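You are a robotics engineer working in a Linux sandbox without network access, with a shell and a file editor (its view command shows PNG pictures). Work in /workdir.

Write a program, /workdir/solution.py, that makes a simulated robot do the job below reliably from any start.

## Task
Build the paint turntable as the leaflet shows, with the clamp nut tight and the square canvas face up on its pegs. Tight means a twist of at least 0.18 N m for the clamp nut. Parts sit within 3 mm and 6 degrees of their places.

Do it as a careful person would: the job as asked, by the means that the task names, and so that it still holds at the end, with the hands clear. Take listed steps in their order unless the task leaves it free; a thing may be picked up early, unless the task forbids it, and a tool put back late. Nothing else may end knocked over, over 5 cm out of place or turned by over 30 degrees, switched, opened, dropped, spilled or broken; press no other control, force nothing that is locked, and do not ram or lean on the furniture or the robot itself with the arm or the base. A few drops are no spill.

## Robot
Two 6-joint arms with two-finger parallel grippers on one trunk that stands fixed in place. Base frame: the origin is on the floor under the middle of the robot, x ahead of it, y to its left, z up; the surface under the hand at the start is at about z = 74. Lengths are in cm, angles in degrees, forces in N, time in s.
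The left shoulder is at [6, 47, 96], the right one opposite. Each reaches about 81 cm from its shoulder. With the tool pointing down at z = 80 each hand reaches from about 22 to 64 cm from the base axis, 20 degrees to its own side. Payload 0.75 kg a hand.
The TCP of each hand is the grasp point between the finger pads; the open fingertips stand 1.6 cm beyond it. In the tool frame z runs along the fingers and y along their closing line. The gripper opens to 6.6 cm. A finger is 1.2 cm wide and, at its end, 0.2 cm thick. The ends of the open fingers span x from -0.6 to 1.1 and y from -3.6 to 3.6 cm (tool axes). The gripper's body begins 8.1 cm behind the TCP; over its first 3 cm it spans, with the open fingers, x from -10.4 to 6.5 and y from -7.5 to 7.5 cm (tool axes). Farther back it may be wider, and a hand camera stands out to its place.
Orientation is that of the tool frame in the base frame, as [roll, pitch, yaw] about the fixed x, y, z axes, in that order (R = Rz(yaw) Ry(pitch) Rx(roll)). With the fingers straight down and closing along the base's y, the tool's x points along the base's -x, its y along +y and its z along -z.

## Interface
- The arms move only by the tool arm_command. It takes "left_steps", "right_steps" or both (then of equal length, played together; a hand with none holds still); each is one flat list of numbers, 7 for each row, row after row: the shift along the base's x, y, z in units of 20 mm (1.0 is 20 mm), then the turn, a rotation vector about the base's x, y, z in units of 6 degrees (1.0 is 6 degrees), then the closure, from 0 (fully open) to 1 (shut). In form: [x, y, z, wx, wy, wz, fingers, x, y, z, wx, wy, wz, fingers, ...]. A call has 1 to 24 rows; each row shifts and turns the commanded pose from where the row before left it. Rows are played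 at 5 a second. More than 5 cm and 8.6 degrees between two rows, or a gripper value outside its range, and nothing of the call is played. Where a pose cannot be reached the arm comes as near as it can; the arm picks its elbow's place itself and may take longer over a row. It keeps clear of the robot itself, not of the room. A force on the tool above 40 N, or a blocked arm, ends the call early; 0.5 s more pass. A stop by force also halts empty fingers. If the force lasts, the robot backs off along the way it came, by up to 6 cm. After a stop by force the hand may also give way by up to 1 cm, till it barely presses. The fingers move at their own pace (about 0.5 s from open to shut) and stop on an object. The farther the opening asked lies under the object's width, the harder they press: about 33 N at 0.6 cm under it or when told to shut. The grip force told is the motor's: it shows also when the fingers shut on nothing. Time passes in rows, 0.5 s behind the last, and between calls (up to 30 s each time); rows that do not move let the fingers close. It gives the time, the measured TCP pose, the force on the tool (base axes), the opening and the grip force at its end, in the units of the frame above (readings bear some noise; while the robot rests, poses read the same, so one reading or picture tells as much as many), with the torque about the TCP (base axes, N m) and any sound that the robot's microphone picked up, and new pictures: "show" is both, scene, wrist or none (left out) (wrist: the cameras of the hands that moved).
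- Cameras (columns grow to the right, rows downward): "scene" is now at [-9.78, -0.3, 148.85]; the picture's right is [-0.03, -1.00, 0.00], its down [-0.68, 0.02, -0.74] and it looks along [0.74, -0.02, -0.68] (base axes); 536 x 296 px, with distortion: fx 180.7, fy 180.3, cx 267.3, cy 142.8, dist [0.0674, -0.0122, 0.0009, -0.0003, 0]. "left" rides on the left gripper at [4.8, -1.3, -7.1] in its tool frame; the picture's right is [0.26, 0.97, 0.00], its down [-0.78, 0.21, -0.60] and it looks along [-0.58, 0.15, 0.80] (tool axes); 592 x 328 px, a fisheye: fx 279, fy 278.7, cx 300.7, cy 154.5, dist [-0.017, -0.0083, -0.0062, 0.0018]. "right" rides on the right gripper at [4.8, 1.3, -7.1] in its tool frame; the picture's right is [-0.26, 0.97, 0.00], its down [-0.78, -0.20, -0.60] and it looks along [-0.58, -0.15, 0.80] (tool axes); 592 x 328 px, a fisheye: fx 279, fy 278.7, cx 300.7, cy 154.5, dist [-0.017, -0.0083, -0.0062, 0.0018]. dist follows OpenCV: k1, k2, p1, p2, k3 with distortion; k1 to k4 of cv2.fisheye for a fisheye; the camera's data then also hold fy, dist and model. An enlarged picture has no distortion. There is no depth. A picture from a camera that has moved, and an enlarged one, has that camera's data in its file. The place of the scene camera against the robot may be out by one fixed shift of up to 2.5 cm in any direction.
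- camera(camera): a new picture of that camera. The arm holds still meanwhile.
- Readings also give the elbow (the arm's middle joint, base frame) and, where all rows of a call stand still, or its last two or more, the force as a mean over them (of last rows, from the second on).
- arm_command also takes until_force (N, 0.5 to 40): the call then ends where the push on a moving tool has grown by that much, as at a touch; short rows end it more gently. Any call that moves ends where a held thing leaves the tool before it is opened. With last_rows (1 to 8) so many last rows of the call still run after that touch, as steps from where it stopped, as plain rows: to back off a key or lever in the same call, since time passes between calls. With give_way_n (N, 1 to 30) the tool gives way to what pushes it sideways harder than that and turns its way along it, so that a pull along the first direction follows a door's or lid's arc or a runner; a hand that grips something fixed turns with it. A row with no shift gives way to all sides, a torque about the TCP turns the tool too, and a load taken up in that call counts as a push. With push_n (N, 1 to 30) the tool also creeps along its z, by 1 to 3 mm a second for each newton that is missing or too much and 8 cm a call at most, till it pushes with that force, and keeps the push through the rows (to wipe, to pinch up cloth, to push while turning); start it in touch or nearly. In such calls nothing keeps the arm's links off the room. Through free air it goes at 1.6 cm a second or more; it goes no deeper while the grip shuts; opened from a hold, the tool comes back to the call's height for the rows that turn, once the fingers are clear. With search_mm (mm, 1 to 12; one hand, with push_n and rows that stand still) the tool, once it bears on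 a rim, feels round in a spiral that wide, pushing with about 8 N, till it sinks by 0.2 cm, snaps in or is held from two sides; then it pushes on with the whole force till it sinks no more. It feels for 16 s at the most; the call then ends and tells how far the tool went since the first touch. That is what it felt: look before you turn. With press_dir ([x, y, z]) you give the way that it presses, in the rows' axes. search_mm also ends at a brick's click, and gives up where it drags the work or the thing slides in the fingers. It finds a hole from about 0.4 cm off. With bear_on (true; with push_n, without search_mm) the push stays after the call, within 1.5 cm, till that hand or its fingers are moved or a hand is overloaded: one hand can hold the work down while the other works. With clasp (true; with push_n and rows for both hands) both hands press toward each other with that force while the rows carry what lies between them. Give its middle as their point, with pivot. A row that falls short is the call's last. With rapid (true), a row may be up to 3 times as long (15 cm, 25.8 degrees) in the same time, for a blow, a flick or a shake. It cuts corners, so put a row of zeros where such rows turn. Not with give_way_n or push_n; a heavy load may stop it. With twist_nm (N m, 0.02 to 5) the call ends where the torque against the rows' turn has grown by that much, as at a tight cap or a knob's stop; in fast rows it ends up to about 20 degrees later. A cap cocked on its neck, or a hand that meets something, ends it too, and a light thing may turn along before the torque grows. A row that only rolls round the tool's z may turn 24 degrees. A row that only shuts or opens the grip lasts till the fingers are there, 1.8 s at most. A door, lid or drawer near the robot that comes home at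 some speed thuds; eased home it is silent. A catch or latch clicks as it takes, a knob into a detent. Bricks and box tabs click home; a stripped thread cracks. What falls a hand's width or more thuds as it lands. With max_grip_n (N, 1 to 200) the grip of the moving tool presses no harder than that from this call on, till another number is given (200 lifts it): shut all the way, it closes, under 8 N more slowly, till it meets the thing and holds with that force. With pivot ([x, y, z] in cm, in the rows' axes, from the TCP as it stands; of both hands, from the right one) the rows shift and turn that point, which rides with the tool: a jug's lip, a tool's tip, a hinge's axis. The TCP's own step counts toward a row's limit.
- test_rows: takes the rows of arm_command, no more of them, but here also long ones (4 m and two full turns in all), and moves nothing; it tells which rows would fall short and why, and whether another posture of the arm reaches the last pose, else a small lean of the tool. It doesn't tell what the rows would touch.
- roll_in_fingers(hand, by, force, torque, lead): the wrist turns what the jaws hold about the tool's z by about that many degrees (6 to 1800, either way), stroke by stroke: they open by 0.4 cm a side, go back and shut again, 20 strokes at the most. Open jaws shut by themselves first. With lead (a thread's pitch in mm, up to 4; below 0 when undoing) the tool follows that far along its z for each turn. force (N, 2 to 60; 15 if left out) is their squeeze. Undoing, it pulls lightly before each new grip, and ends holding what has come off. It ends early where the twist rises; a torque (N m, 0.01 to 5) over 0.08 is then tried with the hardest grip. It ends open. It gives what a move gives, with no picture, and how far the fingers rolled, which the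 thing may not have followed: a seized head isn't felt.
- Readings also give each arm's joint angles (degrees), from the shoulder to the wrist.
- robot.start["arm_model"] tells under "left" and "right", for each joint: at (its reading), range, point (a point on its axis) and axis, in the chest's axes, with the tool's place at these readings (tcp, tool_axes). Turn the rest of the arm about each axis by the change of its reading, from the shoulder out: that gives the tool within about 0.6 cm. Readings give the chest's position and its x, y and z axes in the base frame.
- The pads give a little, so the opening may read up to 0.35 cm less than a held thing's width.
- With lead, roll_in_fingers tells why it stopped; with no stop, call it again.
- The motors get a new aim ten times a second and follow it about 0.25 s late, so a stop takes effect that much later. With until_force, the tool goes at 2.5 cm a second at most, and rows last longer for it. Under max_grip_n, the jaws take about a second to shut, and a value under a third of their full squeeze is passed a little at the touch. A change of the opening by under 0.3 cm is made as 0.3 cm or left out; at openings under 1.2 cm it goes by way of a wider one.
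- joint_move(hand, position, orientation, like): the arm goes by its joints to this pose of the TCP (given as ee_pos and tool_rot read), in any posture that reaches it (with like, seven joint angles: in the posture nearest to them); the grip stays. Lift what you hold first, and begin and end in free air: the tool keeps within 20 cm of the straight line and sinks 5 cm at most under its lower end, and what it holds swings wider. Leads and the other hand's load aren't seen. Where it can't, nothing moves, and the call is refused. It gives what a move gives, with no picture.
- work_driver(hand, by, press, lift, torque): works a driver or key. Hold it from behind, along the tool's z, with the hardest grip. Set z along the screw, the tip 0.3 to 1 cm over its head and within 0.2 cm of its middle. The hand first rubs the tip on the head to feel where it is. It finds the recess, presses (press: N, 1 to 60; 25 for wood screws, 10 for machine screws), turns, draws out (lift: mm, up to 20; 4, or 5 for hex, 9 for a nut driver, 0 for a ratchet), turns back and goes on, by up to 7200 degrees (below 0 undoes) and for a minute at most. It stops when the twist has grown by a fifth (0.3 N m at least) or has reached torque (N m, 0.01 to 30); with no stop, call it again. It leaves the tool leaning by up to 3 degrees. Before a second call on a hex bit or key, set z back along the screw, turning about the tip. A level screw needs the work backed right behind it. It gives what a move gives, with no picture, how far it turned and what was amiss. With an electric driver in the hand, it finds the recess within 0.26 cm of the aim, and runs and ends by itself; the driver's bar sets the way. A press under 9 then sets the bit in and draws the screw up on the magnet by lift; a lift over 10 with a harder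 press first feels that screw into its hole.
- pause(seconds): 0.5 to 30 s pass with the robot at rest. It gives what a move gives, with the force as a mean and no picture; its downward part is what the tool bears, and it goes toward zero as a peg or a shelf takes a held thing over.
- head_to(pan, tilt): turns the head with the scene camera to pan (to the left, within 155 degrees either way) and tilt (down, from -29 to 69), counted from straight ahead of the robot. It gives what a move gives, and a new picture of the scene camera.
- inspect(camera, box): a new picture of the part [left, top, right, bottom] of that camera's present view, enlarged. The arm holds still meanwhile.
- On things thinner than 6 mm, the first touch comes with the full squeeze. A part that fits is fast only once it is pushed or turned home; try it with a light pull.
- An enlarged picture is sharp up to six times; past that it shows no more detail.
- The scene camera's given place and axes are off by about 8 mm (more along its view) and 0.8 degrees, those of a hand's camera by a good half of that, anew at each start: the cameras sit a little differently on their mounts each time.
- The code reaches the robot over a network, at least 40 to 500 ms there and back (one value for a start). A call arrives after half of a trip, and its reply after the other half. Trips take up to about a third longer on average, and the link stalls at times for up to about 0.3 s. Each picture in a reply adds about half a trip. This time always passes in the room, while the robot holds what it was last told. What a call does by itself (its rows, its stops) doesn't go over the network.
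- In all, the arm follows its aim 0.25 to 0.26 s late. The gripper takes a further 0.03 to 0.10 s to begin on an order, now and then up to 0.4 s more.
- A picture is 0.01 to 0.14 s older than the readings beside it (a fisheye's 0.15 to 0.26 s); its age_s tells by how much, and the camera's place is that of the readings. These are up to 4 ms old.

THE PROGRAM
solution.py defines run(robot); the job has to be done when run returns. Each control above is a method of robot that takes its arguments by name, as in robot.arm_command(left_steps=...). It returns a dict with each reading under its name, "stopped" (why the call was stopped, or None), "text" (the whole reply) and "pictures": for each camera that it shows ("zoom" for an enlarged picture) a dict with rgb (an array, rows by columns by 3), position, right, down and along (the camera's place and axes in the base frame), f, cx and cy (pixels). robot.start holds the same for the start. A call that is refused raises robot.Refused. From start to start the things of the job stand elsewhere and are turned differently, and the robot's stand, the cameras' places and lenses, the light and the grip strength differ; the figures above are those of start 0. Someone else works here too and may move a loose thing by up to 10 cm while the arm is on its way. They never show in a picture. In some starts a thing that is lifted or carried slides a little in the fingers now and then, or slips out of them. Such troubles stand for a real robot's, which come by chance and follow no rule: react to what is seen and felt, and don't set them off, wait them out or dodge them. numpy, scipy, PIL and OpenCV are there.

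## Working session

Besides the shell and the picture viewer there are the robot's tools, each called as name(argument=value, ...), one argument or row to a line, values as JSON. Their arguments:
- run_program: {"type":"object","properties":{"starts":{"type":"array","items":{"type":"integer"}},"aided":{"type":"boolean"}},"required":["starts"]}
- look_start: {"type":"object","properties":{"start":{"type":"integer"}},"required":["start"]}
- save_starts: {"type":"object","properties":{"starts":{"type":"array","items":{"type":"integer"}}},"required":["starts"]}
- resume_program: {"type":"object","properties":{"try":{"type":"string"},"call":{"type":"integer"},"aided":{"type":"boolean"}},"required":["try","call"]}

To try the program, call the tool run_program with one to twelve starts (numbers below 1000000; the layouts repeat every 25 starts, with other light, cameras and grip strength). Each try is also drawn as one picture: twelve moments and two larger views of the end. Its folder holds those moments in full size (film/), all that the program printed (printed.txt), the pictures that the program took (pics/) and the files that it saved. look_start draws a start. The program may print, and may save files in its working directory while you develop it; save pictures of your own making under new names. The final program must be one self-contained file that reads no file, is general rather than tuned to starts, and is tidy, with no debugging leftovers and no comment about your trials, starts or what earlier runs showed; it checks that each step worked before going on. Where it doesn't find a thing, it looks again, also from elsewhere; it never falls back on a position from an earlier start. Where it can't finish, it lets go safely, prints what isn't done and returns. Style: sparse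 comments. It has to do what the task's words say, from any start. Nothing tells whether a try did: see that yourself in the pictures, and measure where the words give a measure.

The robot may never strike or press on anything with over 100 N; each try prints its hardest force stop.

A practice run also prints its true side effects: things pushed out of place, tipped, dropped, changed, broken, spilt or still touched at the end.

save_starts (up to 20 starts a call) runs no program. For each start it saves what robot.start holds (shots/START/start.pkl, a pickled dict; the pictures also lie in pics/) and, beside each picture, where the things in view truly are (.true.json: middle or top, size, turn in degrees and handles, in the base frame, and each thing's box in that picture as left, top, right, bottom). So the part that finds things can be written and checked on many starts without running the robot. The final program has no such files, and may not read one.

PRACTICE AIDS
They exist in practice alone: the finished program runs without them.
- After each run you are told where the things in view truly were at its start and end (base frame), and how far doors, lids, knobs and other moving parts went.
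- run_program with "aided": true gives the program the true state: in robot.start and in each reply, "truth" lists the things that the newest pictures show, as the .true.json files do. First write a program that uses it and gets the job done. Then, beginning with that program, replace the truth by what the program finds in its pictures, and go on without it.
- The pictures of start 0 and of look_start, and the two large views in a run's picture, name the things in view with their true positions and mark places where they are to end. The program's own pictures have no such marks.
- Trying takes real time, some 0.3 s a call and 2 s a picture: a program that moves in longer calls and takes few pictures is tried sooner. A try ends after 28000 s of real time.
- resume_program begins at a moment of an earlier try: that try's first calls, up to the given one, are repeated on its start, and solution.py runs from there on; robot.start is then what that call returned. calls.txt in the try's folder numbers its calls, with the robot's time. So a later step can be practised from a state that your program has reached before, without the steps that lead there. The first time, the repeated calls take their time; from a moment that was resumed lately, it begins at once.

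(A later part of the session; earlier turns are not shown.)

```bash
cd /workdir && cat src/a_geom.py src/b_solid.py src/c_models.py
```

```text
"""Builds the paint turntable. Lengths are in cm, angles in radians unless named otherwise."""
import copy
import itertools

import cv2
import numpy as np
from scipy.optimize import least_squares
from scipy.spatial import ConvexHull
from scipy.spatial.transform import Rotation

DEG = np.pi / 180
EX, EY, EZ = np.eye(3)
TABLE, BOARD = 74.0, 74.9


class Trouble(Exception):
    """A step did not work."""


# ---------------------------------------------------------------- rigid motions

def unit(v):
    v = np.asarray(v, float)
    return v / np.maximum(np.linalg.norm(v, axis=-1, keepdims=True), 1e-12)


def turn(vector):
    return cv2.Rodrigues(np.asarray(vector, float))[0]


def rotvec(R):
    return Rotation.from_matrix(R).as_rotvec()


def pose(p=(0, 0, 0), R=None):
    T = np.eye(4)
    T[:3, 3] = p
    if R is not None:
        T[:3, :3] = R
    return T


def inv(T):
    return pose(-T[:3, :3].T @ T[:3, 3], T[:3, :3].T)


def apply(T, points):
    return np.asarray(points, float) @ T[:3, :3].T + T[:3, 3]


def spin(angle):
    return pose(R=turn(EZ * angle))


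def shifted(T, d):
    return pose(T[:3, 3] + d, T[:3, :3])


def nudged(T, x):
    return pose(T[:3, 3] + x[:3], turn(x[3:]) @ T[:3, :3])


def offset(T, origin):
    """The shift and turn that lead from origin to T."""
    return np.r_[T[:3, 3] - origin[:3, 3], rotvec(T[:3, :3] @ origin[:3, :3].T)]


def play(pivot, T, sigma):
    """The covariance of T when it may shift along and turn about the axes of the pose `pivot` by sigma."""
    R = pivot[:3, :3]
    A = np.block([[R, np.cross(R.T, T[:3, 3] - pivot[:3, 3]).T], [0 * R, R]])
    return A @ np.diag(np.square(sigma)) @ A.T


def swing(a, b):
    """The shortest turn that lays direction a on direction b."""
    axis = np.cross(a, b)
    if np.linalg.norm(axis) < 1e-9:
        axis = np.cross(a, EX if abs(a[0]) < 0.9 else EY)
    return turn(unit(axis) * angle_between(a, b))


def angle_between(a, b):
    return np.arccos(np.clip(unit(a) @ unit(b), -1, 1))


def heading(v):
    return np.arctan2(v[1], v[0])


def flat(angle):
    return np.array([np.cos(angle), np.sin(angle), 0.0])


def wrap(angle, period=2 * np.pi):
    return (angle + period / 2) % period - period / 2


def level(T, z):
    return pose([T[0, 3], T[1, 3], z], turn(EZ * heading(T[:3, 0])))


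def tool_axes(yaw, lean):
    """Fingers down, then leaning by `lean` toward the heading `yaw`; the closing line stays level."""
    return turn(EZ * yaw) @ turn(EY * (np.pi - lean))


# ---------------------------------------------------------------- solids and their outlines

def segment(a, b, step):
    a, b = np.asarray(a, float), np.asarray(b, float)
    n = max(2, int(np.linalg.norm(b - a) / step))
    return np.c_[a + np.outer((np.arange(n) + 0.5) / n, b - a), np.tile(unit(b - a), (n, 1))]


def circle(centre, radius, step):
    n = max(12, int(2 * np.pi * radius / step))
    c, s = np.cos(np.arange(n) * 2 * np.pi / n), np.sin(np.arange(n) * 2 * np.pi / n)
    return np.c_[centre + radius * np.c_[c, s, 0 * c], -s, c, 0 * c]


def loop(corners, step):
    return np.vstack([segment(a, b, step) for a, b in zip(corners, np.roll(corners, 1, 0))])


def moved(T, edges):
    return np.c_[apply(T, edges[:, :3]), edges[:, 3:] @ T[:3, :3].T]


def slab(start, way, lo, hi):
    way = np.where(np.abs(way) < 1e-9, 1e-9, way)
    a, b = (lo - start) / way, (hi - start) / way
    return np.minimum(a, b), np.maximum(a, b)


class Block:
    def __init__(self, a, b):
        self.lo, self.hi = np.minimum(a, b).astype(float), np.maximum(a, b).astype(float)
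        self.corners = np.array(list(itertools.product(*zip(self.lo, self.hi))))

    def edges(self, eye, step):
        return np.vstack([segment(self.corners[i], self.corners[i | k], step)
                          for i in range(8) for k in (1, 2, 4) if not i & k])

    def hides(self, points, eye):
        near, far = slab(points, eye - points, self.lo + 0.01, self.hi - 0.01)
        return np.maximum(near.max(1), 0) < np.minimum(far.min(1), 1)

    def distance(self, points):
        d = np.maximum(self.lo - points, points - self.hi)
        return np.linalg.norm(np.maximum(d, 0), axis=1) + np.minimum(d.max(1), 0)


class Round:
    """An upright cylinder or cone."""

    def __init__(self, z0, z1, radius, top_radius=None):
        self.z, self.r = (z0, z1), (radius, top_radius or radius)
        self.corners = np.vstack([circle(EZ * z, r, 0.5)[:, :3] for z, r in zip(self.z, self.r)])

    def edges(self, eye, step):
        out = [circle(EZ * z, r, step) for z, r in zip(self.z, self.r)]
        here = self.r[0] + (self.r[1] - self.r[0]) * (eye[2] - self.z[0]) / (self.z[1] - self.z[0])
        if abs(here) < np.hypot(*eye[:2]):
            for side in (-1, 1):
                out_way = flat(heading(eye) + side * np.arccos(here / np.hypot(*eye[:2])))
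                out.append(segment(*[out_way * r + EZ * z for z, r in zip(self.z, self.r)], step))
        return np.vstack(out)

    def hides(self, points, eye):
        way = eye - points
        a = np.maximum((way[:, :2] ** 2).sum(1), 1e-9)
        b = (way[:, :2] * points[:, :2]).sum(1)
        disc = b * b - a * ((points[:, :2] ** 2).sum(1) - (min(self.r) - 0.01) ** 2)
        root = np.sqrt(np.maximum(disc, 0))
        near, far = slab(points[:, 2], way[:, 2], self.z[0] + 0.01, self.z[1] - 0.01)
        return np.maximum(np.maximum(near, (-b - root) / a), 0) < np.minimum(np.minimum(far, (root - b) / a), 1)

    def distance(self, points):
        d = np.c_[np.hypot(points[:, 0], points[:, 1]) - max(self.r),
                  np.maximum(self.z[0] - points[:, 2], points[:, 2] - self.z[1])]
        return np.linalg.norm(np.maximum(d, 0), axis=1) + np.minimum(d.max(1), 0)


class Hull:
    """A convex body; with `sharp` its creases count as outline, else only its silhouette."""

    def __init__(self, corners, sharp=False):
        self.corners, self.sharp = np.asarray(corners, float), sharp
        self.hull = ConvexHull(self.corners)

    def edges(self, eye, step):
        planes, beside = self.hull.equations, self.hull.neighbors
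        facing = planes @ np.r_[eye, 1] > 0
        crease = (planes[:, None, :3] * planes[beside, :3]).sum(2) < 0.99
        drawn = ~facing[beside] | (self.sharp & crease & (beside > np.arange(len(planes))[:, None]))
        return np.vstack([segment(*self.corners[np.delete(self.hull.simplices[i], k)], step)
                          for i, k in np.argwhere(drawn & facing[:, None])] + [np.zeros((0, 6))])

    def hides(self, points, eye):
        planes = self.hull.equations
        out, rate = points @ planes[:, :3].T + planes[:, 3] + 0.01, (eye - points) @ planes[:, :3].T
        at = -out / np.where(np.abs(rate) < 1e-9, 1e-9, rate)
        return np.where(rate < 0, at, 0).max(1).clip(0) < np.where(rate >= 0, at, 1).min(1).clip(None, 1)

    def distance(self, points):
        return (points @ self.hull.equations[:, :3].T + self.hull.equations[:, 3]).max(1)


class Solid:
    """Blocks and rounds that make one body, with further lines drawn on its faces."""

    def __init__(self, pieces, marks=(), step=0.15):
        self.pieces, self.marks, self.step = pieces, list(marks), step
        corners = np.vstack([p.corners for p in pieces])
        self.bounds = Block(corners.min(0), corners.max(0))

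    def edges(self, eye):
        found = np.vstack([p.edges(eye, self.step) for p in self.pieces] + self.marks)
        return found[~self.hides(found[:, :3], eye)]

    def hides(self, points, eye):
        hidden = self.bounds.hides(points, eye)
        if len(self.pieces) > 1 or not isinstance(self.pieces[0], Block):
            hidden[hidden] = np.any([p.hides(points[hidden], eye) for p in self.pieces], axis=0)
        return hidden

    def distance(self, points):
        found = self.bounds.distance(points)
        near = found < 2
        if near.any():
            found[near] = np.min([p.distance(points[near]) for p in self.pieces], axis=0)
        return found

    def cloud(self, step):
        return np.vstack([p.corners for p in self.pieces] + [p.edges(EZ, step)[:, :3] for p in self.pieces])


class Group:
    """Solids at given poses that are seen as one body."""

    def __init__(self, members):
        self.members = members

    def edges(self, eye):
        out = []
        for i, (solid, T) in enumerate(self.members):
            found = moved(T, solid.edges(apply(inv(T), eye)))
            out.append(found[~Group(self.members[:i] + self.members[i + 1:]).hides(found[:, :3], eye)])
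        return np.vstack(out)

    def hides(self, points, eye):
        hidden = np.zeros(len(points), bool)
        for solid, T in self.members:
            back = inv(T)
            hidden |= solid.hides(apply(back, points), apply(back, eye))
        return hidden

    def distance(self, points):
        return np.min([solid.distance(apply(inv(T), points)) for solid, T in self.members], axis=0)


# ---------------------------------------------------------------- the kit's parts and the gripper

PLATE, POST, BOSS, SPINDLE, SLOT = 1.2, 4.0, 1.8, 4.6, 12.8


def post_model():
    cheeks = [Hull([np.r_[(u, SLOT + side * v)[::way], z] for u in (9.8, 12.2)
                    for v, z in ((0.59, PLATE), (0.59, POST), (0.385, POST), (0.18, POST - 0.2), (0.18, PLATE))], True)
              for side in (-1, 1) for way in (-1, 1)]
    return Solid([Block((12.21, 12.21, PLATE), (13.39, 13.39, POST))] + cheeks, step=0.25)


def finger_corners(gap, side):
    blade = [(-0.306, 0, 1.7), (0.7, 0, 1.7), (-0.289, 0.181, 1.7), (0.683, 0.181, 1.7),
             (-2.342, 0.567, -4), (1.3, 0.567, -4), (1.825, 2.694, -4), (-1.5, 2.694, -4)]
    root = [(x, u, z) for x, z in ((1.5, -3.5), (2.1, -4.0), (2.2, -8), (-3.3, -8), (-2.3, -3.8)) for u in (0.5, 2.9)]
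    return [(np.array(piece) + [0, gap / 2 - 0.01, 0]) * [1, side, 1] for piece in (blade, root)]


class Fingers(Solid):
    """Both fingers in the tool's frame; only the blades' clean edges count as outline."""

    def __init__(self, gap):
        super().__init__([Hull(finger_corners(gap, side)[0]) for side in (-1, 1)], step=0.07)

    def edges(self, eye):
        found = super().edges(eye)
        return found[(found[:, 2] > -1.8) | ((found[:, 0] < 0) & (found[:, 2] > -3.9))]


PLATE_MODEL = Solid([Block((-14.47, -14.47, 0.3), (14.47, 14.47, PLATE - 0.03))], step=0.25)
SPINDLE_MODEL = Solid([Round(PLATE, 1.66, 2.2), Round(1.66, BOSS, 2.2, 2.06), Round(BOSS, 4.4, 0.6), Round(4.4, SPINDLE, 0.6, 0.46)], step=0.12)
POST_MODEL = post_model()
BASE = Group([(PLATE_MODEL, pose()), (SPINDLE_MODEL, pose())] + [(POST_MODEL, spin(k * np.pi / 2)) for k in range(4)])


FINE_STEP = 0.09
ARM_HALF, ARM_HEIGHT, PEG_HOLE, PIN, SHOULDER = 8.8, 1.2, 6.4, 1.05, 3.28
FLANGE, SQUARE, STUD = 2.3, 3.5, 5.3
WALL_HALF, WALL_HEIGHT, CANVAS_HALF, CANVAS_HEIGHT = 11.95, 11.0, 7.6, 1.66


def square(half, z):
    return loop([(half, half, z), (half, -half, z), (-half, -half, z), (-half, half, z)], FINE_STEP)


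def ring_model(height, radius, bore):
    return Solid([Round(0, height, radius)], [circle(EZ * z, bore, FINE_STEP) for z in (0, height)], FINE_STEP)


def arm_model(z0, z1):
    ends = [Block((side * 1.24, -1.2, 0), (side * ARM_HALF, 1.2, ARM_HEIGHT - 0.02)) for side in (-1, 1)]
    holes = [circle([x, 0, z], 0.416, FINE_STEP) for x in (-PEG_HOLE, PEG_HOLE) for z in (0, ARM_HEIGHT - 0.02)]
    return Solid(ends + [Block((-1.24, -1.2, z0), (1.24, 1.2, z1))], holes + [square(0.63, z0), square(0.63, z1)], 0.2)


BEARING_MODEL, WASHER_MODEL, NUT_MODEL = ring_model(1.0, 1.6, 0.74), ring_model(0.45, 1.4, 0.46), ring_model(1.3, 1.54, 0.425)
HUB_MODEL = Solid([Round(0, 1.8, 1.58), Round(1.8, FLANGE, 2.4), Block((-0.6, -0.6, FLANGE), (0.6, 0.6, SQUARE)),
                   Round(SQUARE, STUD, 0.38)], step=FINE_STEP)
PEG_MODEL = Solid([Round(0, PIN, 0.38), Round(PIN, SHOULDER, 1.16), Round(SHOULDER, 3.76, 0.4), Round(3.76, 4.3, 0.4, 0.15)],
                  step=FINE_STEP)
YELLOW_MODEL, BLUE_MODEL = arm_model(0, 0.575), arm_model(0.605, ARM_HEIGHT - 0.02)
WALL_MODEL = Solid([Block((-WALL_HALF, -0.15, 0), (WALL_HALF, 0.15, WALL_HEIGHT))], step=0.3)
CANVAS_MODEL = Solid([Block((-CANVAS_HALF, -CANVAS_HALF, 0), (CANVAS_HALF, CANVAS_HALF, CANVAS_HEIGHT))],
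                     [square(5.2, 0)[::3]], 0.3)
BOARD_MODEL = Solid([Block((-17, -44, TABLE - BOARD), (17, 44, 0))], step=0.6)
LEAFLET_MODEL = Solid([Hull([(x, y, z) for x, z in ((0, 0), (14.4, 26.3), (14.4, 0)) for y in (-21.5, 21.5)])], step=0.7)
PLATFORM_MODEL = Solid([Block((-25, -61, 70), (17.8, 61, 83.4))])
TABLE_MODEL = Solid([Block((18, -150, 0), (150, 150, TABLE))])
SIDE_WALL_MODEL = Solid([Block((-150, -150, -50), (150, -59, 150))])
HOLDER_MODEL = Solid([Round(0, 1.2, 1.25)])
RACKED_WALLS = [pose([0, -17.9 - 4.5 * k, 0]) for k in range(4)]
RACKED_CANVAS = pose([0, -38.43, CANVAS_HALF], turn(-EX * np.pi / 2))
STATION = Group([(BASE, pose()), (BOARD_MODEL, pose()), (CANVAS_MODEL, RACKED_CANVAS)] + [(WALL_MODEL, T) for T in RACKED_WALLS])
COARSE_STATION = Group([(Solid(PLATE_MODEL.pieces, step=0.6), pose()), (BOARD_MODEL, pose()), (Solid(SPINDLE_MODEL.pieces, step=0.4), pose())]
                       + [(Solid([Block((9.8, 12.2, PLATE), (13.4, 13.4, POST)), Block((12.2, 9.8, PLATE), (13.4, 12.2, POST))], step=0.6),
                           spin(k * np.pi / 2)) for k in range(4)]
                       + [(Solid(WALL_MODEL.pieces, step=1.5), T) for T in RACKED_WALLS])


def ramp(value, zero, one):
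    return np.clip((value - zero) / (one - zero), 0, 1)


# Colours go by log ratios: red to green, blue to green, and brightness to that of the wood.
COLOURS = {
    "yellow": lambda r, b, light: ramp(b, -0.42, -0.6) * ramp(r, -0.03, 0.05) * ramp(r, 0.55, 0.4),
    "blue": lambda r, b, light: ramp(r, -0.1, -0.22) * ramp(b, 0.14, 0.26),
    "red": lambda r, b, light: ramp(r, 0.3, 0.48) * ramp(b, -0.36, -0.2) * ramp(b, 0.3, 0.15),
    "dark": lambda r, b, light: ramp(r - b + 0.25 * (light + 0.6).clip(-1, 0), 0.34, 0.18) * ramp(r, -0.16, -0.07) * ramp(light, -0.15, -0.45),
    "metal": lambda r, b, light: ramp(r - b, 0.27, 0.13) * ramp(r, -0.15, -0.07) * (0.5 + 0.5 * ramp(light, -0.7, -0.3)),
}


PAD = np.array([(x, 0, z) for z in np.linspace(0.3, 1.7, 15) for x in np.linspace(0.36 * z - 0.91, 0.88 - 0.105 * z, 9)])


def grasp(lean, low, high, floor, along=0.0):
    """A tool pose in a part's frame: the pads bear between the heights low and high, the tips stay above floor."""
    R = tool_axes(0, lean * DEG)
    pad = PAD @ R.T
    z = max(floor - pad[:, 2].min(), (low + high) / 2 - pad[:, 2].mean())
    bearing = pad[np.abs(z + pad[:, 2] - (low + high) / 2) < (high - low) / 2]
    return pose([along - bearing[:, 0].mean(), 0, z], R)


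class Kind:
    """A sort of part. Its origin is the middle of its underside as built in.

    It looks the same after 1/`fold` of a turn (0: after any), lies still at the tilts `rests`,
    and is held across `width` by any of `grasps`.
    """

    def __init__(self, name, solid, width, grasps, colour=None, fold=0, rests=(0,), count=1):
        self.name, self.solid, self.width, self.grasps = name, solid, width, grasps
        self.colour, self.fold, self.count = colour, fold, count
        self.middle = (solid.bounds.lo + solid.bounds.hi) / 2
        self.radius = solid.bounds.hi[0]
        self.long = self.radius > 5
        self.cloud = solid.cloud(0.8)
        self.turns = [spin(a) for a in np.linspace(0, 2 * np.pi, fold or 24, endpoint=False)]
        headings = np.arange(0, 180, 5) if self.long else np.arange(0, 360, 20)
        self.rests = [turn(EZ * a * DEG) @ turn(EX * tilt * DEG) for tilt in rests for a in (headings if tilt or self.long else [0])]

    def nearest(self, goal, T):
        """Of the poses that look like goal, the one closest to T."""
        if not self.fold:
            return pose(goal[:3, 3], swing(T[:3, 2], goal[:3, 2]) @ T[:3, :3])
        return min((goal @ S for S in self.turns), key=lambda G: np.linalg.norm(offset(G, T)[3:]))


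LEANS = range(-30, 51, 8)
ARM_GRASPS = [grasp(lean, 0, ARM_HEIGHT, 0.18, along) for lean in LEANS for along in (-4.5, -2.9, 2.9, 4.5)]
EDGE_GRASPS = [pose(CANVAS_HEIGHT / 2 * EZ, turn(EX * side * np.pi / 2)) @ grasp(lean, 5.6, 7.2, 0, along)
               for lean in range(-40, 41, 10) for along in (-2, 0, 2) for side in (-1, 1)]
BEARING = Kind("thrust bearing", BEARING_MODEL, 3.2, [grasp(lean, 0, 1.0, 0.18) for lean in LEANS], "yellow")
HUB = Kind("hub", HUB_MODEL, 4.8, [grasp(lean, 1.8, FLANGE, 0.5) for lean in range(-62, 71, 8)], "metal", rests=(0, 65.5, 124))
YELLOW = Kind("yellow arm", YELLOW_MODEL, 2.4, ARM_GRASPS, "yellow", 2)
BLUE = Kind("blue arm", BLUE_MODEL, 2.4, ARM_GRASPS, "blue", 2)
WASHER = Kind("washer", WASHER_MODEL, 2.8, [grasp(lean, 0, 0.45, 0.06) for lean in LEANS], "dark")
NUT = Kind("clamp nut", NUT_MODEL, 3.08, [grasp(lean, 0, 1.3, 0.25) for lean in LEANS], "red")
PEG = Kind("peg", PEG_MODEL, 2.32, [grasp(lean, 1.4, SHOULDER, 1.4) for lean in range(-22, 100, 8)], "dark", rests=(0, 90), count=4)
CANVAS = Kind("canvas", CANVAS_MODEL, CANVAS_HEIGHT, EDGE_GRASPS, fold=4)
WALL = Kind("wall", WALL_MODEL, 0.3, [grasp(lean, 8.6, 10.4, 0, along) for lean in range(-20, 61, 10)
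                                      for along in (-9, -6, -3, 0, 3, 6, 9)], fold=2, count=4)
LOOSE = (BEARING, HUB, YELLOW, BLUE, WASHER, NUT, PEG)


class Thing:
    def __init__(self, kind, T, score=1.0):
        self.kind, self.T, self.score = kind, T, score

    @property
    def middle(self):
        return apply(self.T, self.kind.middle)
```

```bash
cd /workdir && cat src/d_vision.py src/d_wfind.py
```

```text
# ---------------------------------------------------------------- pictures and outline fitting

class View:
    """A picture; T is the camera's pose as far as it is known, `blind` marks pixels not to be used."""

    def __init__(self, picture):
        self.rgb = np.asarray(picture["rgb"])
        tone = np.float32(255) * (self.rgb.astype(np.float32) / 255) ** np.float32(0.7)
        self.tone = cv2.GaussianBlur(tone, (0, 0), 0.8)
        axes = np.array([picture["right"], picture["down"], picture["along"]], float).T
        self.T = pose(picture["position"], turn(rotvec(axes)))
        self.f = np.array([picture["f"], picture.get("fy", picture["f"])], float)
        self.centre = np.array([picture["cx"], picture["cy"]], float)
        self.model, self.dist = picture.get("model"), picture.get("dist")
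        self.height, self.width = self.rgb.shape[:2]
        self.maps, self.body = {}, None
        self.blind = np.zeros((self.height, self.width), np.uint8)
        if self.model == "fisheye":
            self.centre -= 0.5
            v, u = np.mgrid[:self.height, :self.width]
            self.blind[np.hypot(u - self.width / 2, v - self.height / 2) > 0.48 * self.width] = 1

    def project(self, P):
        """Pixels of points given in the camera's axes."""
        if self.model == "fisheye":
            r = np.maximum(np.hypot(P[..., 0], P[..., 1]), 1e-9)
            t = np.minimum(np.arctan2(r, P[..., 2]), 1.35)
            k, s = self.dist, t * t
            xy = P[..., :2] * (t * (1 + s * (k[0] + s * (k[1] + s * (k[2] + s * k[3])))) / r)[..., None]
        else:
            xy = P[..., :2] / np.maximum(P[..., 2:], 1e-3)
            if self.model:
                s = np.minimum((xy ** 2).sum(-1, keepdims=True), 3.5)
                xy = xy * (1 + s * (self.dist[0] + s * self.dist[1]))
        return self.centre + self.f * xy

    def pixels(self, points):
        return self.project(apply(inv(self.T), points))

    def usable(self, uv, margin=2):
        inside = ((uv >= margin) & (uv <= [self.width - 1 - margin, self.height - 1 - margin])).all(-1)
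        at = np.where(inside[..., None], np.rint(uv), 0).astype(int)
        return inside & (self.blind[at[..., 1], at[..., 0]] == 0)

    def sample(self, image, uv):
        uv = uv.astype(np.float32)
        return cv2.remap(image, uv[..., 0], uv[..., 1], cv2.INTER_LINEAR, borderMode=cv2.BORDER_REPLICATE)


class Trace:
    """A body's outline laid over a picture, with the picture's edges found across it."""

    def __init__(self, view, body, T, reach, screen=None):
        eye = view.T[:3, 3]
        edges = body.edges(apply(inv(T), eye))
        world = moved(T, edges)
        self.all = len(edges)
        uv = view.pixels(world[:, :3])
        keep = view.usable(uv) & ((world[:, :3] - eye) @ view.T[:3, 2] > 1)
        if screen is not None:
            keep &= ~screen.hides(world[:, :3], eye)
        self.view, self.local, world, self.uv = view, edges[keep, :3], world[keep], uv[keep]
        along = unit(view.pixels(world[:, :3] + 0.01 * world[:, 3:]) - self.uv)
        self.normal = along[:, ::-1] * [1, -1]
        self.shift, self.strength = np.zeros((2, len(along), 4))
        if len(along):
            self.find_edges(along, reach)

    def find_edges(self, along, reach):
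        ticks = np.arange(-reach - 2, reach + 3)
        line = self.uv[:, None] + self.normal[:, None] * ticks[:, None]
        colour = sum(self.view.sample(self.view.tone, line + k * along[:, None]) for k in (-1.5, 0, 1.5)) / 3
        slope = np.linalg.norm(colour[:, 2:] - colour[:, :-2], axis=2) / 2
        a, b, c = slope[:, :-2], slope[:, 1:-1], slope[:, 2:]
        peak = np.where((b > a) & (b >= c) & self.view.usable(line[:, 2:-2], 0), b, 0)
        where = ticks[2:-2] + 0.5 * (a - c) / np.minimum(a - 2 * b + c, -1e-6)
        best = np.argsort(-peak, axis=1)[:, :4]
        self.shift = np.take_along_axis(where, best, 1)
        peak = np.maximum(np.take_along_axis(peak, best, 1) - 1.0, 0)
        self.strength = peak ** 2 / (peak ** 2 + 9.0)

    def across(self, T):
        return ((self.view.pixels(apply(T, self.local)) - self.uv) * self.normal).sum(1)

    def misses(self, T, spread):
        """For each point the distance to its likeliest edge, and how well that edge matches."""
        gap = self.shift - self.across(T)[:, None]
        match = self.strength * np.exp(-0.5 * (gap / spread) ** 2)
        best = match.argmax(1)[:, None]
        return np.take_along_axis(gap, best, 1)[:, 0], np.take_along_axis(match, best, 1)[:, 0]

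    def slopes(self, T):
        now = self.across(T)
        return np.array([self.across(nudged(T, x)) - now for x in np.eye(6) * 1e-4]).T * 1e4


class Fit:
    """The pose T at which a body's outline best matches the pictures, held near `prior` by `sigma`."""

    def __init__(self, views, body, start, sigma, reaches=(10, 4), prior=None, screen=None):
        self.T, self.score, self.count, self.seen = start, 0.0, 0, 0.0
        prior = start if prior is None else prior
        sigma = np.asarray(sigma, float)
        held = np.diag(1 / sigma ** 2) if sigma.ndim == 1 else np.linalg.inv(sigma)
        self.cov = np.linalg.inv(held)
        for reach in reaches:
            traces = [Trace(view, view.body or body, self.T, reach, screen) for view in views]
            whole = sum(t.all for t in traces)
            traces = [t for t in traces if len(t.uv)]
            if sum(len(t.uv) for t in traces) < 12:
                self.score, self.count = 0.0, 0
                return
            J = np.vstack([t.slopes(self.T) for t in traces])
            for spread in np.maximum(reach * np.array([0.6, 0.5, 0.4, 0.3, 0.25, 0.2]), 0.8):
                miss, match = np.hstack([t.misses(self.T, spread) for t in traces])
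                weight = match / (2 * spread) ** 2
                normal = J.T @ (J * weight[:, None]) + held
                self.T = nudged(self.T, np.linalg.solve(normal, J.T @ (weight * miss) - held @ offset(self.T, prior)))
        self.cov = np.linalg.inv(normal)
        match = np.hstack([t.misses(self.T, 1.0)[1] for t in traces])
        self.score, self.count, self.seen = match.mean(), len(match), len(match) / whole


def edge_maps(view, slack):
    """For eight directions, how clearly an edge runs across that direction near each pixel."""
    if slack not in view.maps:
        gx, gy = (cv2.Sobel(view.tone, cv2.CV_32F, a, 1 - a, ksize=3) / 8 for a in (1, 0))
        xx, xy, yy = (cv2.blur((a * b).sum(2), (3, 3)) for a, b in ((gx, gx), (gx, gy), (gy, gy)))
        disc = cv2.getStructuringElement(cv2.MORPH_ELLIPSE, (2 * slack + 1,) * 2)
        maps = []
        for k in range(8):
            c, s = np.float32(np.cos(k * np.pi / 4)), np.float32(np.sin(k * np.pi / 4))
            aligned = np.maximum((xx - yy) * c + 2 * xy * s - 0.6 * (xx + yy), 0) * 2.5
            clear = aligned / (aligned + 25)
            maps.append(0.7 * cv2.dilate(clear, disc) + 0.3 * cv2.blur(clear, (slack + 1 | 1,) * 2))
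        view.maps[slack] = np.where(view.blind, 0.25, np.array(maps))
    return view.maps[slack]


def search(view, body, poses, shifts, slack, keep=3, screen=None):
    """The best few of `poses` moved by any of `shifts`, by how much of the outline falls on edges."""
    maps, eye, found = edge_maps(view, slack), view.T[:3, 3], []
    for T in poses:
        world = moved(T, body.edges(apply(inv(T), eye)))
        if screen is not None:
            world = world[~screen.hides(world[:, :3], eye)]
        world = world[::len(world) // 150 + 1]
        if not len(world):
            continue
        along = view.pixels(world[:, :3] + 0.01 * world[:, 3:]) - view.pixels(world[:, :3])
        bins = np.rint(np.arctan2(-along[:, 0], along[:, 1]) / (np.pi / 8)).astype(int) % 8
        uv = np.rint(view.pixels(world[None, :, :3] + shifts[:, None])).astype(int)
        at = np.clip(uv, 0, [view.width - 1, view.height - 1])
        score = np.where((at == uv).all(2), maps[bins, at[..., 1], at[..., 0]], 0.2).mean(1)
        for _ in range(keep):
            best = score.argmax()
            found.append((score[best], shifted(T, shifts[best])))
            score[np.abs(uv[:, ::8] - uv[best, ::8]).mean((1, 2)) < slack] = 0
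    return [T for _, T in sorted(found, key=lambda item: -item[0])[:keep]]


def lattice(step, *halves):
    return np.array(list(itertools.product(*[step * np.arange(-int(h / step), int(h / step) + 1) for h in halves])))


# ---------------------------------------------------------------- finding loose parts

class Ground:
    """The table, the board on it and the base's plate."""

    def __init__(self, board):
        self.board = self.base = board

    def height(self, points):
        on_board = (np.abs(apply(inv(self.board), points)[..., :2]) < BOARD_MODEL.bounds.hi[:2]).all(-1)
        on_plate = (np.abs(apply(inv(self.base), points)[..., :2]) < PLATE_MODEL.bounds.hi[:2]).all(-1)
        return np.where(on_plate, BOARD + PLATE, np.where(on_board, BOARD, TABLE))

    def dropped(self, kind, T):
        points = apply(T, kind.cloud)
        return shifted(T, EZ * (self.height(points) - points[:, 2]).max())

    def slopes(self, place):
        """The tilts that a step in the ground may give a thing lying near it."""
        ways = circle(0 * EZ, 1.0, 0.2)[:, :3]
        downhill = -(self.height(place + 2.4 * ways) - BOARD) @ ways
        if np.linalg.norm(downhill) < 0.1:
            return [np.eye(3)]
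        return [turn(np.cross(EZ, unit(downhill)) * a * DEG) for a in (0, 18, 36)]


def bluest_square(view):
    """Roughly where the base stands: its plate is bluer than the wood round it."""
    x, y = np.meshgrid(np.arange(15, 95, 0.5), np.arange(-50, 45, 0.5), indexing="ij")
    top = view.sample(view.rgb, view.pixels(np.stack([x, y, np.full_like(x, BOARD + PLATE)], -1))).astype(np.float32) + 8
    blue = np.log(top[..., 2] / top[..., 0]).clip(-0.3, 0.2)
    best = (2 * cv2.blur(blue, (58, 58)) - 1.5 * cv2.blur(blue, (72, 72))).argmax()
    return pose([x.flat[best], y.flat[best], BOARD])


class Plan:
    """A picture laid flat on the level of the loose parts."""

    def __init__(self, view, centre, halves, ground, screen, step=0.12):
        self.view, self.ground, self.screen, self.step, self.level = view, ground, screen, step, BOARD + 1.3
        self.origin = np.r_[np.asarray(centre)[:2] - halves, self.level]
        x, y = np.meshgrid(*[np.arange(0, 2 * h, step) for h in halves], indexing="ij")
        points = self.origin + np.stack([x, y, 0 * x], -1)
        uv = view.pixels(points)
        self.known = view.usable(uv) & ((points - view.T[:3, 3]) @ view.T[:3, 2] > 1)
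        self.known[self.known] = ~screen.hides(points[self.known], view.T[:3, 3])
        logs = np.log(cv2.GaussianBlur(view.rgb.astype(np.float32), (0, 0), 0.7) + 6)
        wood = (np.abs(logs[..., 0] - logs[..., 2] - 0.42) < 0.25) & (view.blind == 0)
        bright = np.median(logs[..., 1][wood]) if wood.mean() > 0.03 else np.median(logs[..., 1]) + 0.5
        r, g, b = np.moveaxis(view.sample(logs, uv), -1, 0)
        self.colour = r - g, b - g, g - bright

    def cells(self, points):
        eye = self.view.T[:3, 3]
        return ((eye + (points - eye) * (self.level - eye[2]) / (points[:, 2:] - eye[2])) - self.origin)[:, :2] / self.step

    def at(self, cell, z):
        eye = self.view.T[:3, 3]
        return eye + (self.origin + np.r_[cell, 0] * self.step - eye) * (z - eye[2]) / (self.level - eye[2])

    def match(self, share, kind, T, scope):
        """Shifts a part's silhouette to where its colour fills it and is missing round it."""
        outlines = [self.cells(apply(T, piece.corners)) for piece in kind.solid.pieces]
        lo = np.floor(np.vstack(outlines).min(0)).astype(int) - 5
        size = np.ceil(np.vstack(outlines).max(0)).astype(int) + 5 - lo
        inside = np.zeros(size, np.uint8)
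        for outline in outlines:
            cv2.fillConvexPoly(inside, cv2.convexHull(np.rint((outline - lo)[:, ::-1] * 8).astype(np.int32)), 1, shift=3)
        rim = cv2.dilate(inside, cv2.getStructuringElement(cv2.MORPH_ELLIPSE, (9, 9))) - inside
        n = int(scope / self.step)
        patch = cv2.warpAffine(share, np.float32([[1, 0, n - lo[1]], [0, 1, n - lo[0]]]), tuple(int(k) for k in size[::-1] + 2 * n),
                               flags=cv2.INTER_NEAREST, borderValue=0.3)
        score = cv2.matchTemplate(patch, (inside / inside.sum() - rim / rim.sum()).astype(np.float32), cv2.TM_CCORR)
        middle = apply(T, kind.middle)
        cell = self.cells(middle[None])[0] + np.unravel_index(score.argmax(), score.shape) - n
        return score.max(), shifted(T, self.at(cell, middle[2]) - middle)

    def stand(self, kind, cell, R):
        """The pose of a part that rests on the ground and has its middle in line with a cell."""
        T = pose(self.at(cell, self.level) - R @ kind.middle, R)
        for _ in range(2):
            T = pose(self.at(cell, apply(self.ground.dropped(kind, T), kind.middle)[2]) - R @ kind.middle, R)
        return T

    def find(self, kind, most=8):
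        share = np.where(self.known, COLOURS[kind.colour](*self.colour), 0.3).astype(np.float32)
        width = (3.5 if kind.long else 0.55 * kind.radius) / self.step
        blob = cv2.GaussianBlur(share * self.known, (0, 0), width) - 0.7 * cv2.GaussianBlur(share * self.known, (0, 0), 2.5 * width)
        peaks = np.argwhere((blob == cv2.dilate(blob, np.ones((15, 15)))) & (blob > (0.03 if kind.long else 0.12)))
        found = []
        for cell in sorted(peaks, key=lambda cell: -blob[tuple(cell)])[:most]:
            slopes = [np.eye(3)] if kind.long else self.ground.slopes(self.at(cell, self.level))
            tried = [self.match(share, kind, self.stand(kind, cell, S @ R), 4 if kind.long else 1.2)
                     for R in kind.rests for S in slopes]
            best = sorted(tried, key=lambda item: -item[0])[:2 if kind.long else 6]
            fits = [self.refine(share, kind, T) for score, T in best + tried[:1] if score > max(0.22, best[0][0] - 0.25)]
            found += sorted(fits, key=lambda thing: -thing.score)[:1]
        return [thing for thing in found if thing.score > 0.18]

    def refine(self, share, kind, T):
        T = self.stand(kind, self.cells(apply(T, kind.middle)[None])[0], T[:3, :3])
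        scale = self.view.f[0] / np.linalg.norm(T[:3, 3] - self.view.T[:3, 3])
        reach = int(np.clip(0.35 * scale, 3, 12))
        fit = Fit([self.view], kind.solid, T, [0.5, 0.5, 0.2, 0.1, 0.1, 0.2], (reach, 3), screen=self.screen)
        odd = min(angle_between(fit.T[:3, 2], R[:, 2]) for R in kind.rests) > 12 * DEG
        likely = 1.0 if fit.T[2, 2] > 0.98 else 0.8 if odd else 0.88
        return Thing(kind, fit.T, likely * fit.score * self.match(share, kind, fit.T, 0)[0])


def sort_out(found, wanted):
    """The best of the findings that neither overlap nor exceed the kit's count."""
    kept = []
    for thing in sorted(found, key=lambda thing: -thing.score):
        free = all(a.kind.solid.distance(apply(inv(a.T), b.middle[None]))[0] > 0.8
                   for other in kept for a, b in ((thing, other), (other, thing)))
        if free and sum(other.kind is thing.kind for other in kept) < wanted(thing.kind):
            kept.append(thing)
    return kept
```

```bash
cd /workdir && cat src/e_arm.py src/f_hand.py
```

```text
# ---------------------------------------------------------------- the arms

UPPER, FOREARM, HAND = np.array([5.955, 0, 30.0]), 30.0, 19.98
JOINT_LOW, JOINT_HIGH = np.array([[-170, -100, 15, -168, -100, -168], [170, 68, 170, 168, 120, 168]]) * DEG
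STIFFNESS = np.array([67, 410, 350, 120, 57, 16]) * 100.0
OPENING = 6.6
FINE = (1, 1, 0.3, 3, 3, 3)


def about_y(a):
    return np.array([[np.cos(a), 0, np.sin(a)], [0, 1, 0], [-np.sin(a), 0, np.cos(a)]])


def about_z(a):
    return np.array([[np.cos(a), -np.sin(a), 0], [np.sin(a), np.cos(a), 0], [0, 0, 1]])


def forward(shoulder, q):
    upper = about_z(q[0]) @ about_y(q[1])
    fore = upper @ about_y(q[2])
    tool = fore @ about_z(q[3]) @ about_y(q[4]) @ about_z(q[5])
    return pose(shoulder + upper @ UPPER + fore[:, 2] * FOREARM + tool[:, 2] * HAND, tool)


def inverse(shoulder, T):
    wrist = T[:3, 3] - T[:3, 2] * HAND - shoulder
    upper, kink = np.linalg.norm(UPPER), np.arctan2(UPPER[0], UPPER[2])
    bend = np.arccos(np.clip((wrist @ wrist - upper ** 2 - FOREARM ** 2) / (2 * upper * FOREARM), -1, 1))
    lift = (np.arctan2(np.hypot(*wrist[:2]), wrist[2]) - kink
            - np.arctan2(FOREARM * np.sin(bend), upper + FOREARM * np.cos(bend)))
    M = (about_z(heading(wrist)) @ about_y(lift + bend + kink)).T @ T[:3, :3]
    roll, pitch, twist = np.arctan2(M[1, 2], M[0, 2]), np.arccos(np.clip(M[2, 2], -1, 1)), np.arctan2(M[2, 1], -M[2, 0])
    return np.array([heading(wrist), lift, bend + kink, roll, pitch, twist])


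def jacobian(shoulder, q, point=(0, 0, 0)):
    """How a point of the tool shifts and how the tool turns with each joint."""
    now = forward(shoulder, q) @ pose(point)
    return np.array([offset(forward(shoulder, q + d) @ pose(point), now) for d in np.eye(6) * 1e-5]).T * 1e5


def elbow(shoulder, q):
    return shoulder + about_z(q[0]) @ about_y(q[1]) @ UPPER


def between(A, B, step=3.0, turn_step=6 * DEG):
    """Poses along the straight way from A to B, without A."""
    way = offset(B, A)
    n = int(max(np.linalg.norm(way[:3]) / step, np.linalg.norm(way[3:]) / turn_step)) + 1
    return [nudged(A, way * k / n) for k in range(1, n + 1)]


class Friction:
    """Learns by how much each joint's command has to lead it: by its sag, and by its friction band either way."""

    SCATTER = np.array([0.06, 0.12, 0.18, 0.22, 0.18, 0.22]) * DEG

    def __init__(self):
        self.state = np.array([[0, -0.4, -0.2, 0, 0, 0], [0.16, 0.75, 0.25, 0.12, 0.15, 0.12]]).T * DEG
        self.cov = np.array([np.diag([0.4, band]) for band in (0.04, 0.15, 0.07, 0.03, 0.03, 0.03)]) ** 2 * DEG ** 2

    def lead(self, way):
        return self.state[:, 0] + self.state[:, 1] * way

    def loosen(self, travel):
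        self.cov[:, 0, 0] += ((0.02 * DEG + 0.012 * travel) * np.array([0.4, 1.5, 1, 1, 1, 1])) ** 2
        self.cov[:, 1, 1] += ((0.003 * DEG + 0.004 * travel) * np.array([0.1, 1.5, 0.4, 0.1, 0.1, 0.1])) ** 2

    def learn(self, way, short):
        """`short` tells how far each joint fell short of its goal."""
        went = np.where(way != 0, way, -np.sign(short) * (np.abs(short) > self.SCATTER))
        for j in np.flatnonzero(went):
            row = np.array([1, went[j]])
            gain = self.cov[j] @ row / (row @ self.cov[j] @ row + self.SCATTER[j] ** 2)
            self.state[j] += gain * (short[j] + self.state[j, 1] * (way[j] - went[j]))
            self.cov[j] -= np.outer(gain, row @ self.cov[j])
        self.state[:, 1] = np.clip(self.state[:, 1], 0.08 * DEG, 1.5 * DEG)


class Arm:
    """One arm, moved in true poses: `zero` holds what its joint readings lack of the truth."""

    def __init__(self, robot, name):
        self.robot, self.name, self.side = robot, name, 1 if name == "left" else -1
        self.shoulder = np.array([6.0, 47 * self.side, robot.start["chest position"][2]])
        self.zero, self.friction = np.zeros(6), Friction()
        self.closure, self.squeeze = 0.0, 200
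        self.take(robot.start)
        self.aim = self.led(self.read, 0)
        if np.linalg.norm(offset(self.told, pose(R=tool_axes(0, 0)))[3:]) < 2.5 * DEG:
            self.aim[:3, :3] = tool_axes(0, 0)

    def take(self, reply):
        """Blends the rounded readings into one set of joint angles."""
        told = {key[len(self.name) + 1:]: value for key, value in reply.items() if key.startswith(self.name + "_")}
        self.told = pose(told["ee_pos"], Rotation.from_euler("xyz", told["tool_rot"], degrees=True).as_matrix())
        q = np.delete(told["joint angles"], 2) * DEG * np.where([1, 0, 0, 1, 0, 1], -self.side, 1)
        weight = np.repeat([1 / 0.012, 1 / (0.05 * DEG)], 3)
        J = jacobian(self.shoulder, q) * weight[:, None]
        miss = offset(self.told, forward(self.shoulder, q)) * weight
        self.read = q + np.linalg.solve(J.T @ J + np.eye(6) / (0.03 * DEG) ** 2, J.T @ miss)
        self.gap, self.grip_force, self.reply = told["finger_gap"], told["gripper_force"], reply

    @property
    def T(self):
        return forward(self.shoulder, self.read + self.zero)

    def joints(self, T):
        return inverse(self.shoulder, T) - self.zero

    def strain(self, q):
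        """0 for an easy posture, over 1 for one that is out of reach."""
        room = np.minimum(q - JOINT_LOW, JOINT_HIGH - q)
        return max(ramp(q[2], 55 * DEG, 31 * DEG) ** 2 * 1.01, ramp(room.min(), 20 * DEG, 5 * DEG) * 1.01,
                   ramp(q[4], 35 * DEG, 14 * DEG) * 1.01)

    def led(self, q, way):
        """The commanded pose that brings the joints to q when they come the given way."""
        return forward(self.shoulder, q + self.friction.lead(way))

    def play(self, aims, **options):
        """Sends the commanded pose through `aims`."""
        poses = [self.aim]
        for aim in aims:
            poses += between(poses[-1], aim, 4.8, 8.4 * DEG)
        rows = [np.r_[offset(b, a) / ([2] * 3 + [6 * DEG] * 3), self.closure] for a, b in zip(poses, poses[1:])]
        for k in range(0, len(rows), 24):
            steps = [float(v) for v in np.concatenate(rows[k:k + 24])]
            self.take(self.robot.arm_command(**{self.name + "_steps": steps}, max_grip_n=self.squeeze, **options))
            if self.reply["stopped"]:
                self.aim = self.led(self.read, 0)
                self.friction.loosen(60 * DEG)
                raise Trouble(f"the {self.name} arm was stopped: {self.reply['stopped']}")
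        self.aim = poses[-1]

    def follow(self, path, free=True):
        """Moves through joint angles, leading each joint by its friction, and eases off at the end."""
        start, aims, way = self.read, [], np.zeros(6)
        for q, last in zip(path, [start] + path):
            way = np.where(np.abs(q - last) > 0.02 * DEG, np.sign(q - last), way)
            aims.append(self.led(q, way))
        self.play(aims + aims[-1:] * 2 + [self.led(path[-1], 0)])
        if free:
            self.friction.loosen(np.abs(path[-1] - start).max())
            self.friction.learn(way, path[-1] - self.read)

    def go(self, *stops, step=3.0, free=True):
        poses = [self.T]
        for T in stops:
            poses += between(poses[-1], T, step)
        path = [self.joints(T) for T in poses[1:]]
        if (np.array(path) < JOINT_LOW + 3 * DEG).any() or (np.array(path) > JOINT_HIGH).any():
            raise Trouble(f"the {self.name} arm cannot reach that far")
        self.follow(path, free)

    def error(self, T, point, weight):
        return offset(T @ pose(point), self.T @ pose(point)) * weight

    def inch(self, T, point=(0, 0, 0), weight=FINE, free=True):
        """A small move with those joints that gain more than their stick-slip spoils."""
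        J = jacobian(self.shoulder, self.read + self.zero, point) * np.array(weight)[:, None]
        error, options = self.error(T, point, weight), []
        for used in itertools.product((0, 1), repeat=6):
            K = J * used
            step = np.linalg.solve(K.T @ K + 1e-2 * np.eye(6), K.T @ error)
            options.append((((K @ step - error) ** 2).sum() + (K ** 2).sum() * (0.07 * DEG) ** 2, step))
        self.follow([self.read + min(options, key=lambda item: item[0])[1]], free)

    def lean_on(self, T, force, point):
        """Moves a point of the tool toward its place in T while it exerts a force, and stays under load."""
        J = jacobian(self.shoulder, self.read + self.zero, point)
        step = np.linalg.solve(J, self.error(T, point, 1)) + J[:3].T @ force / STIFFNESS
        self.play([self.led(self.read + step, np.clip(step / (0.15 * DEG), -1, 1))] * 3)

    def settle(self, T, within=0.06, point=(0, 0, 0), weight=FINE, tries=7, free=True):
        for _ in range(tries):
            miss = np.linalg.norm(self.error(T, point, weight))
            if miss < within:
                return True
            self.go(T, free=free) if miss > 0.5 else self.inch(T, point, weight, free)
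        return False

    def fingers(self, gap, squeeze=200):
        self.closure, self.squeeze = float(np.clip(1 - gap / OPENING, 0, 1)), squeeze
        self.play([self.aim] * 3)

    def rest(self, seconds=0.5):
        self.take(self.robot.pause(seconds=seconds))


def filled(a, b, step):
    """Points all over the faces of a box."""
    axes = [np.linspace(lo, hi, int(np.ceil((hi - lo) / step)) + 1) for lo, hi in zip(a, b)]
    points = np.array(list(itertools.product(*axes)))
    return points[(np.isclose(points, a) | np.isclose(points, b)).any(1)]


HAND_BOXES = [((-3.2, -7.5, -11.1), (2.4, 7.5, -8.1)), ((-10.5, -2.3, -13.5), (-6, 2.3, -8.1)),
              ((3.2, -2.8, -9.5), (6.5, 2.8, -6.3)), ((-6, -2.5, -16), (3, 2.5, -11.1))]
HAND_POINTS = np.vstack([filled(a, b, 1.9) for a, b in HAND_BOXES])
HAND_MODEL = Solid([Block(a, b) for a, b in HAND_BOXES] + [Round(-24, -16, 4), Block((-3, -6, -8), (2.2, 6, -1))])


class Hand(Arm):
    """An arm with its camera and its load."""

    def __init__(self, robot, name):
        super().__init__(robot, name)
        self.mount, self.held = np.eye(4), None
        self.lens = View(robot.start["pictures"][name])
        self.lens.T = inv(self.told) @ self.lens.T

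    def snap(self, box=None):
        """A picture with the camera's pose in the tool's frame."""
        if box is None:
            view = View(self.robot.camera(camera=self.name)["pictures"][self.name])
        else:
            view = View(self.robot.inspect(camera=self.name, box=[int(v) for v in box])["pictures"]["zoom"])
        view.T = self.mount @ inv(self.told) @ view.T
        return view

    def look(self, around=None):
        """A picture, enlarged round given points if any. The fingers are blanked out, except in its copy `whole`."""
        box = None
        if around is not None:
            uv = self.lens.pixels(apply(inv(self.T @ self.mount), around))
            half = np.clip(np.ptp(uv, axis=0).max() / 2 + 15, 60, self.lens.height / 2)
            middle = np.clip((uv.min(0) + uv.max(0)) / 2, half, np.array([self.lens.width, self.lens.height]) - half)
            box = np.r_[middle - half, middle + half]
        view = self.snap(box)
        mask = np.zeros_like(view.blind)
        for corners in finger_corners(self.gap, -1) + finger_corners(self.gap, 1):
            points = apply(inv(view.T), np.vstack([np.linspace(a, b, 12) for a, b in itertools.combinations(corners, 2)]))
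            uv = view.project(points[points[:, 2] > 0.3]).clip(-4000, 4000)
            cv2.fillConvexPoly(mask, cv2.convexHull(np.rint(uv).astype(np.int32)), 1)
        view.T = self.T @ view.T
        view.whole = copy.copy(view)
        view.maps, view.blind = {}, view.blind | cv2.dilate(mask, np.ones((int(view.f[0] / 130) * 2 + 1,) * 2, np.uint8))
        return view

    def find_mount(self):
        """Finds where the camera truly sits by the fingers in its pictures."""
        views, left = [], (self.lens.width - self.lens.height) // 2
        for gap in (2.6, 4.6, OPENING):
            self.fingers(gap)
            self.rest()
            views.append(self.snap([left, 0, left + self.lens.height, self.lens.height]))
            views[-1].body = Fingers(self.gap)
        starts = search(views[1], views[1].body, [np.eye(4)], lattice(0.12, 1, 0.8, 1), 3, 6)
        fit = max((Fit(views, None, T, [0.4] * 3 + [0.008] * 3, (8, 4), prior=np.eye(4)) for T in starts), key=lambda f: f.score)
        self.mount = inv(fit.T) @ self.mount
        return fit.score

    def shape(self, gap, tips=0.0):
        """Points on the gripper, each with the room it needs."""
        parts = [(HAND_POINTS, 0.6), (np.outer([-17, -20, -22], EZ), 4.0)]
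        for blade, root in (finger_corners(gap, -1), finger_corners(gap, 1)):
            points = np.vstack([np.linspace(blade[a], blade[b], 12) for a, b in ((0, 4), (1, 5), (2, 7), (3, 6))])
            parts += [(points, tips + 0.08 * (1.7 - points[:, 2])), (root, 0.4)]
        return np.vstack([np.c_[points, np.broadcast_to(room, len(points))] for points, room in parts])

    def load(self):
        """The held part, or nothing, as bodies in the room."""
        return [(self.held.kind.solid, self.T @ self.held.T)] if self.held else []

    def finger_bodies(self):
        return [(Solid([Hull(corners) for side in (-1, 1) for corners in finger_corners(self.gap, side)]), self.T)]

    def gripping(self, width):
        return width - 0.5 < self.gap < width + 0.3
```

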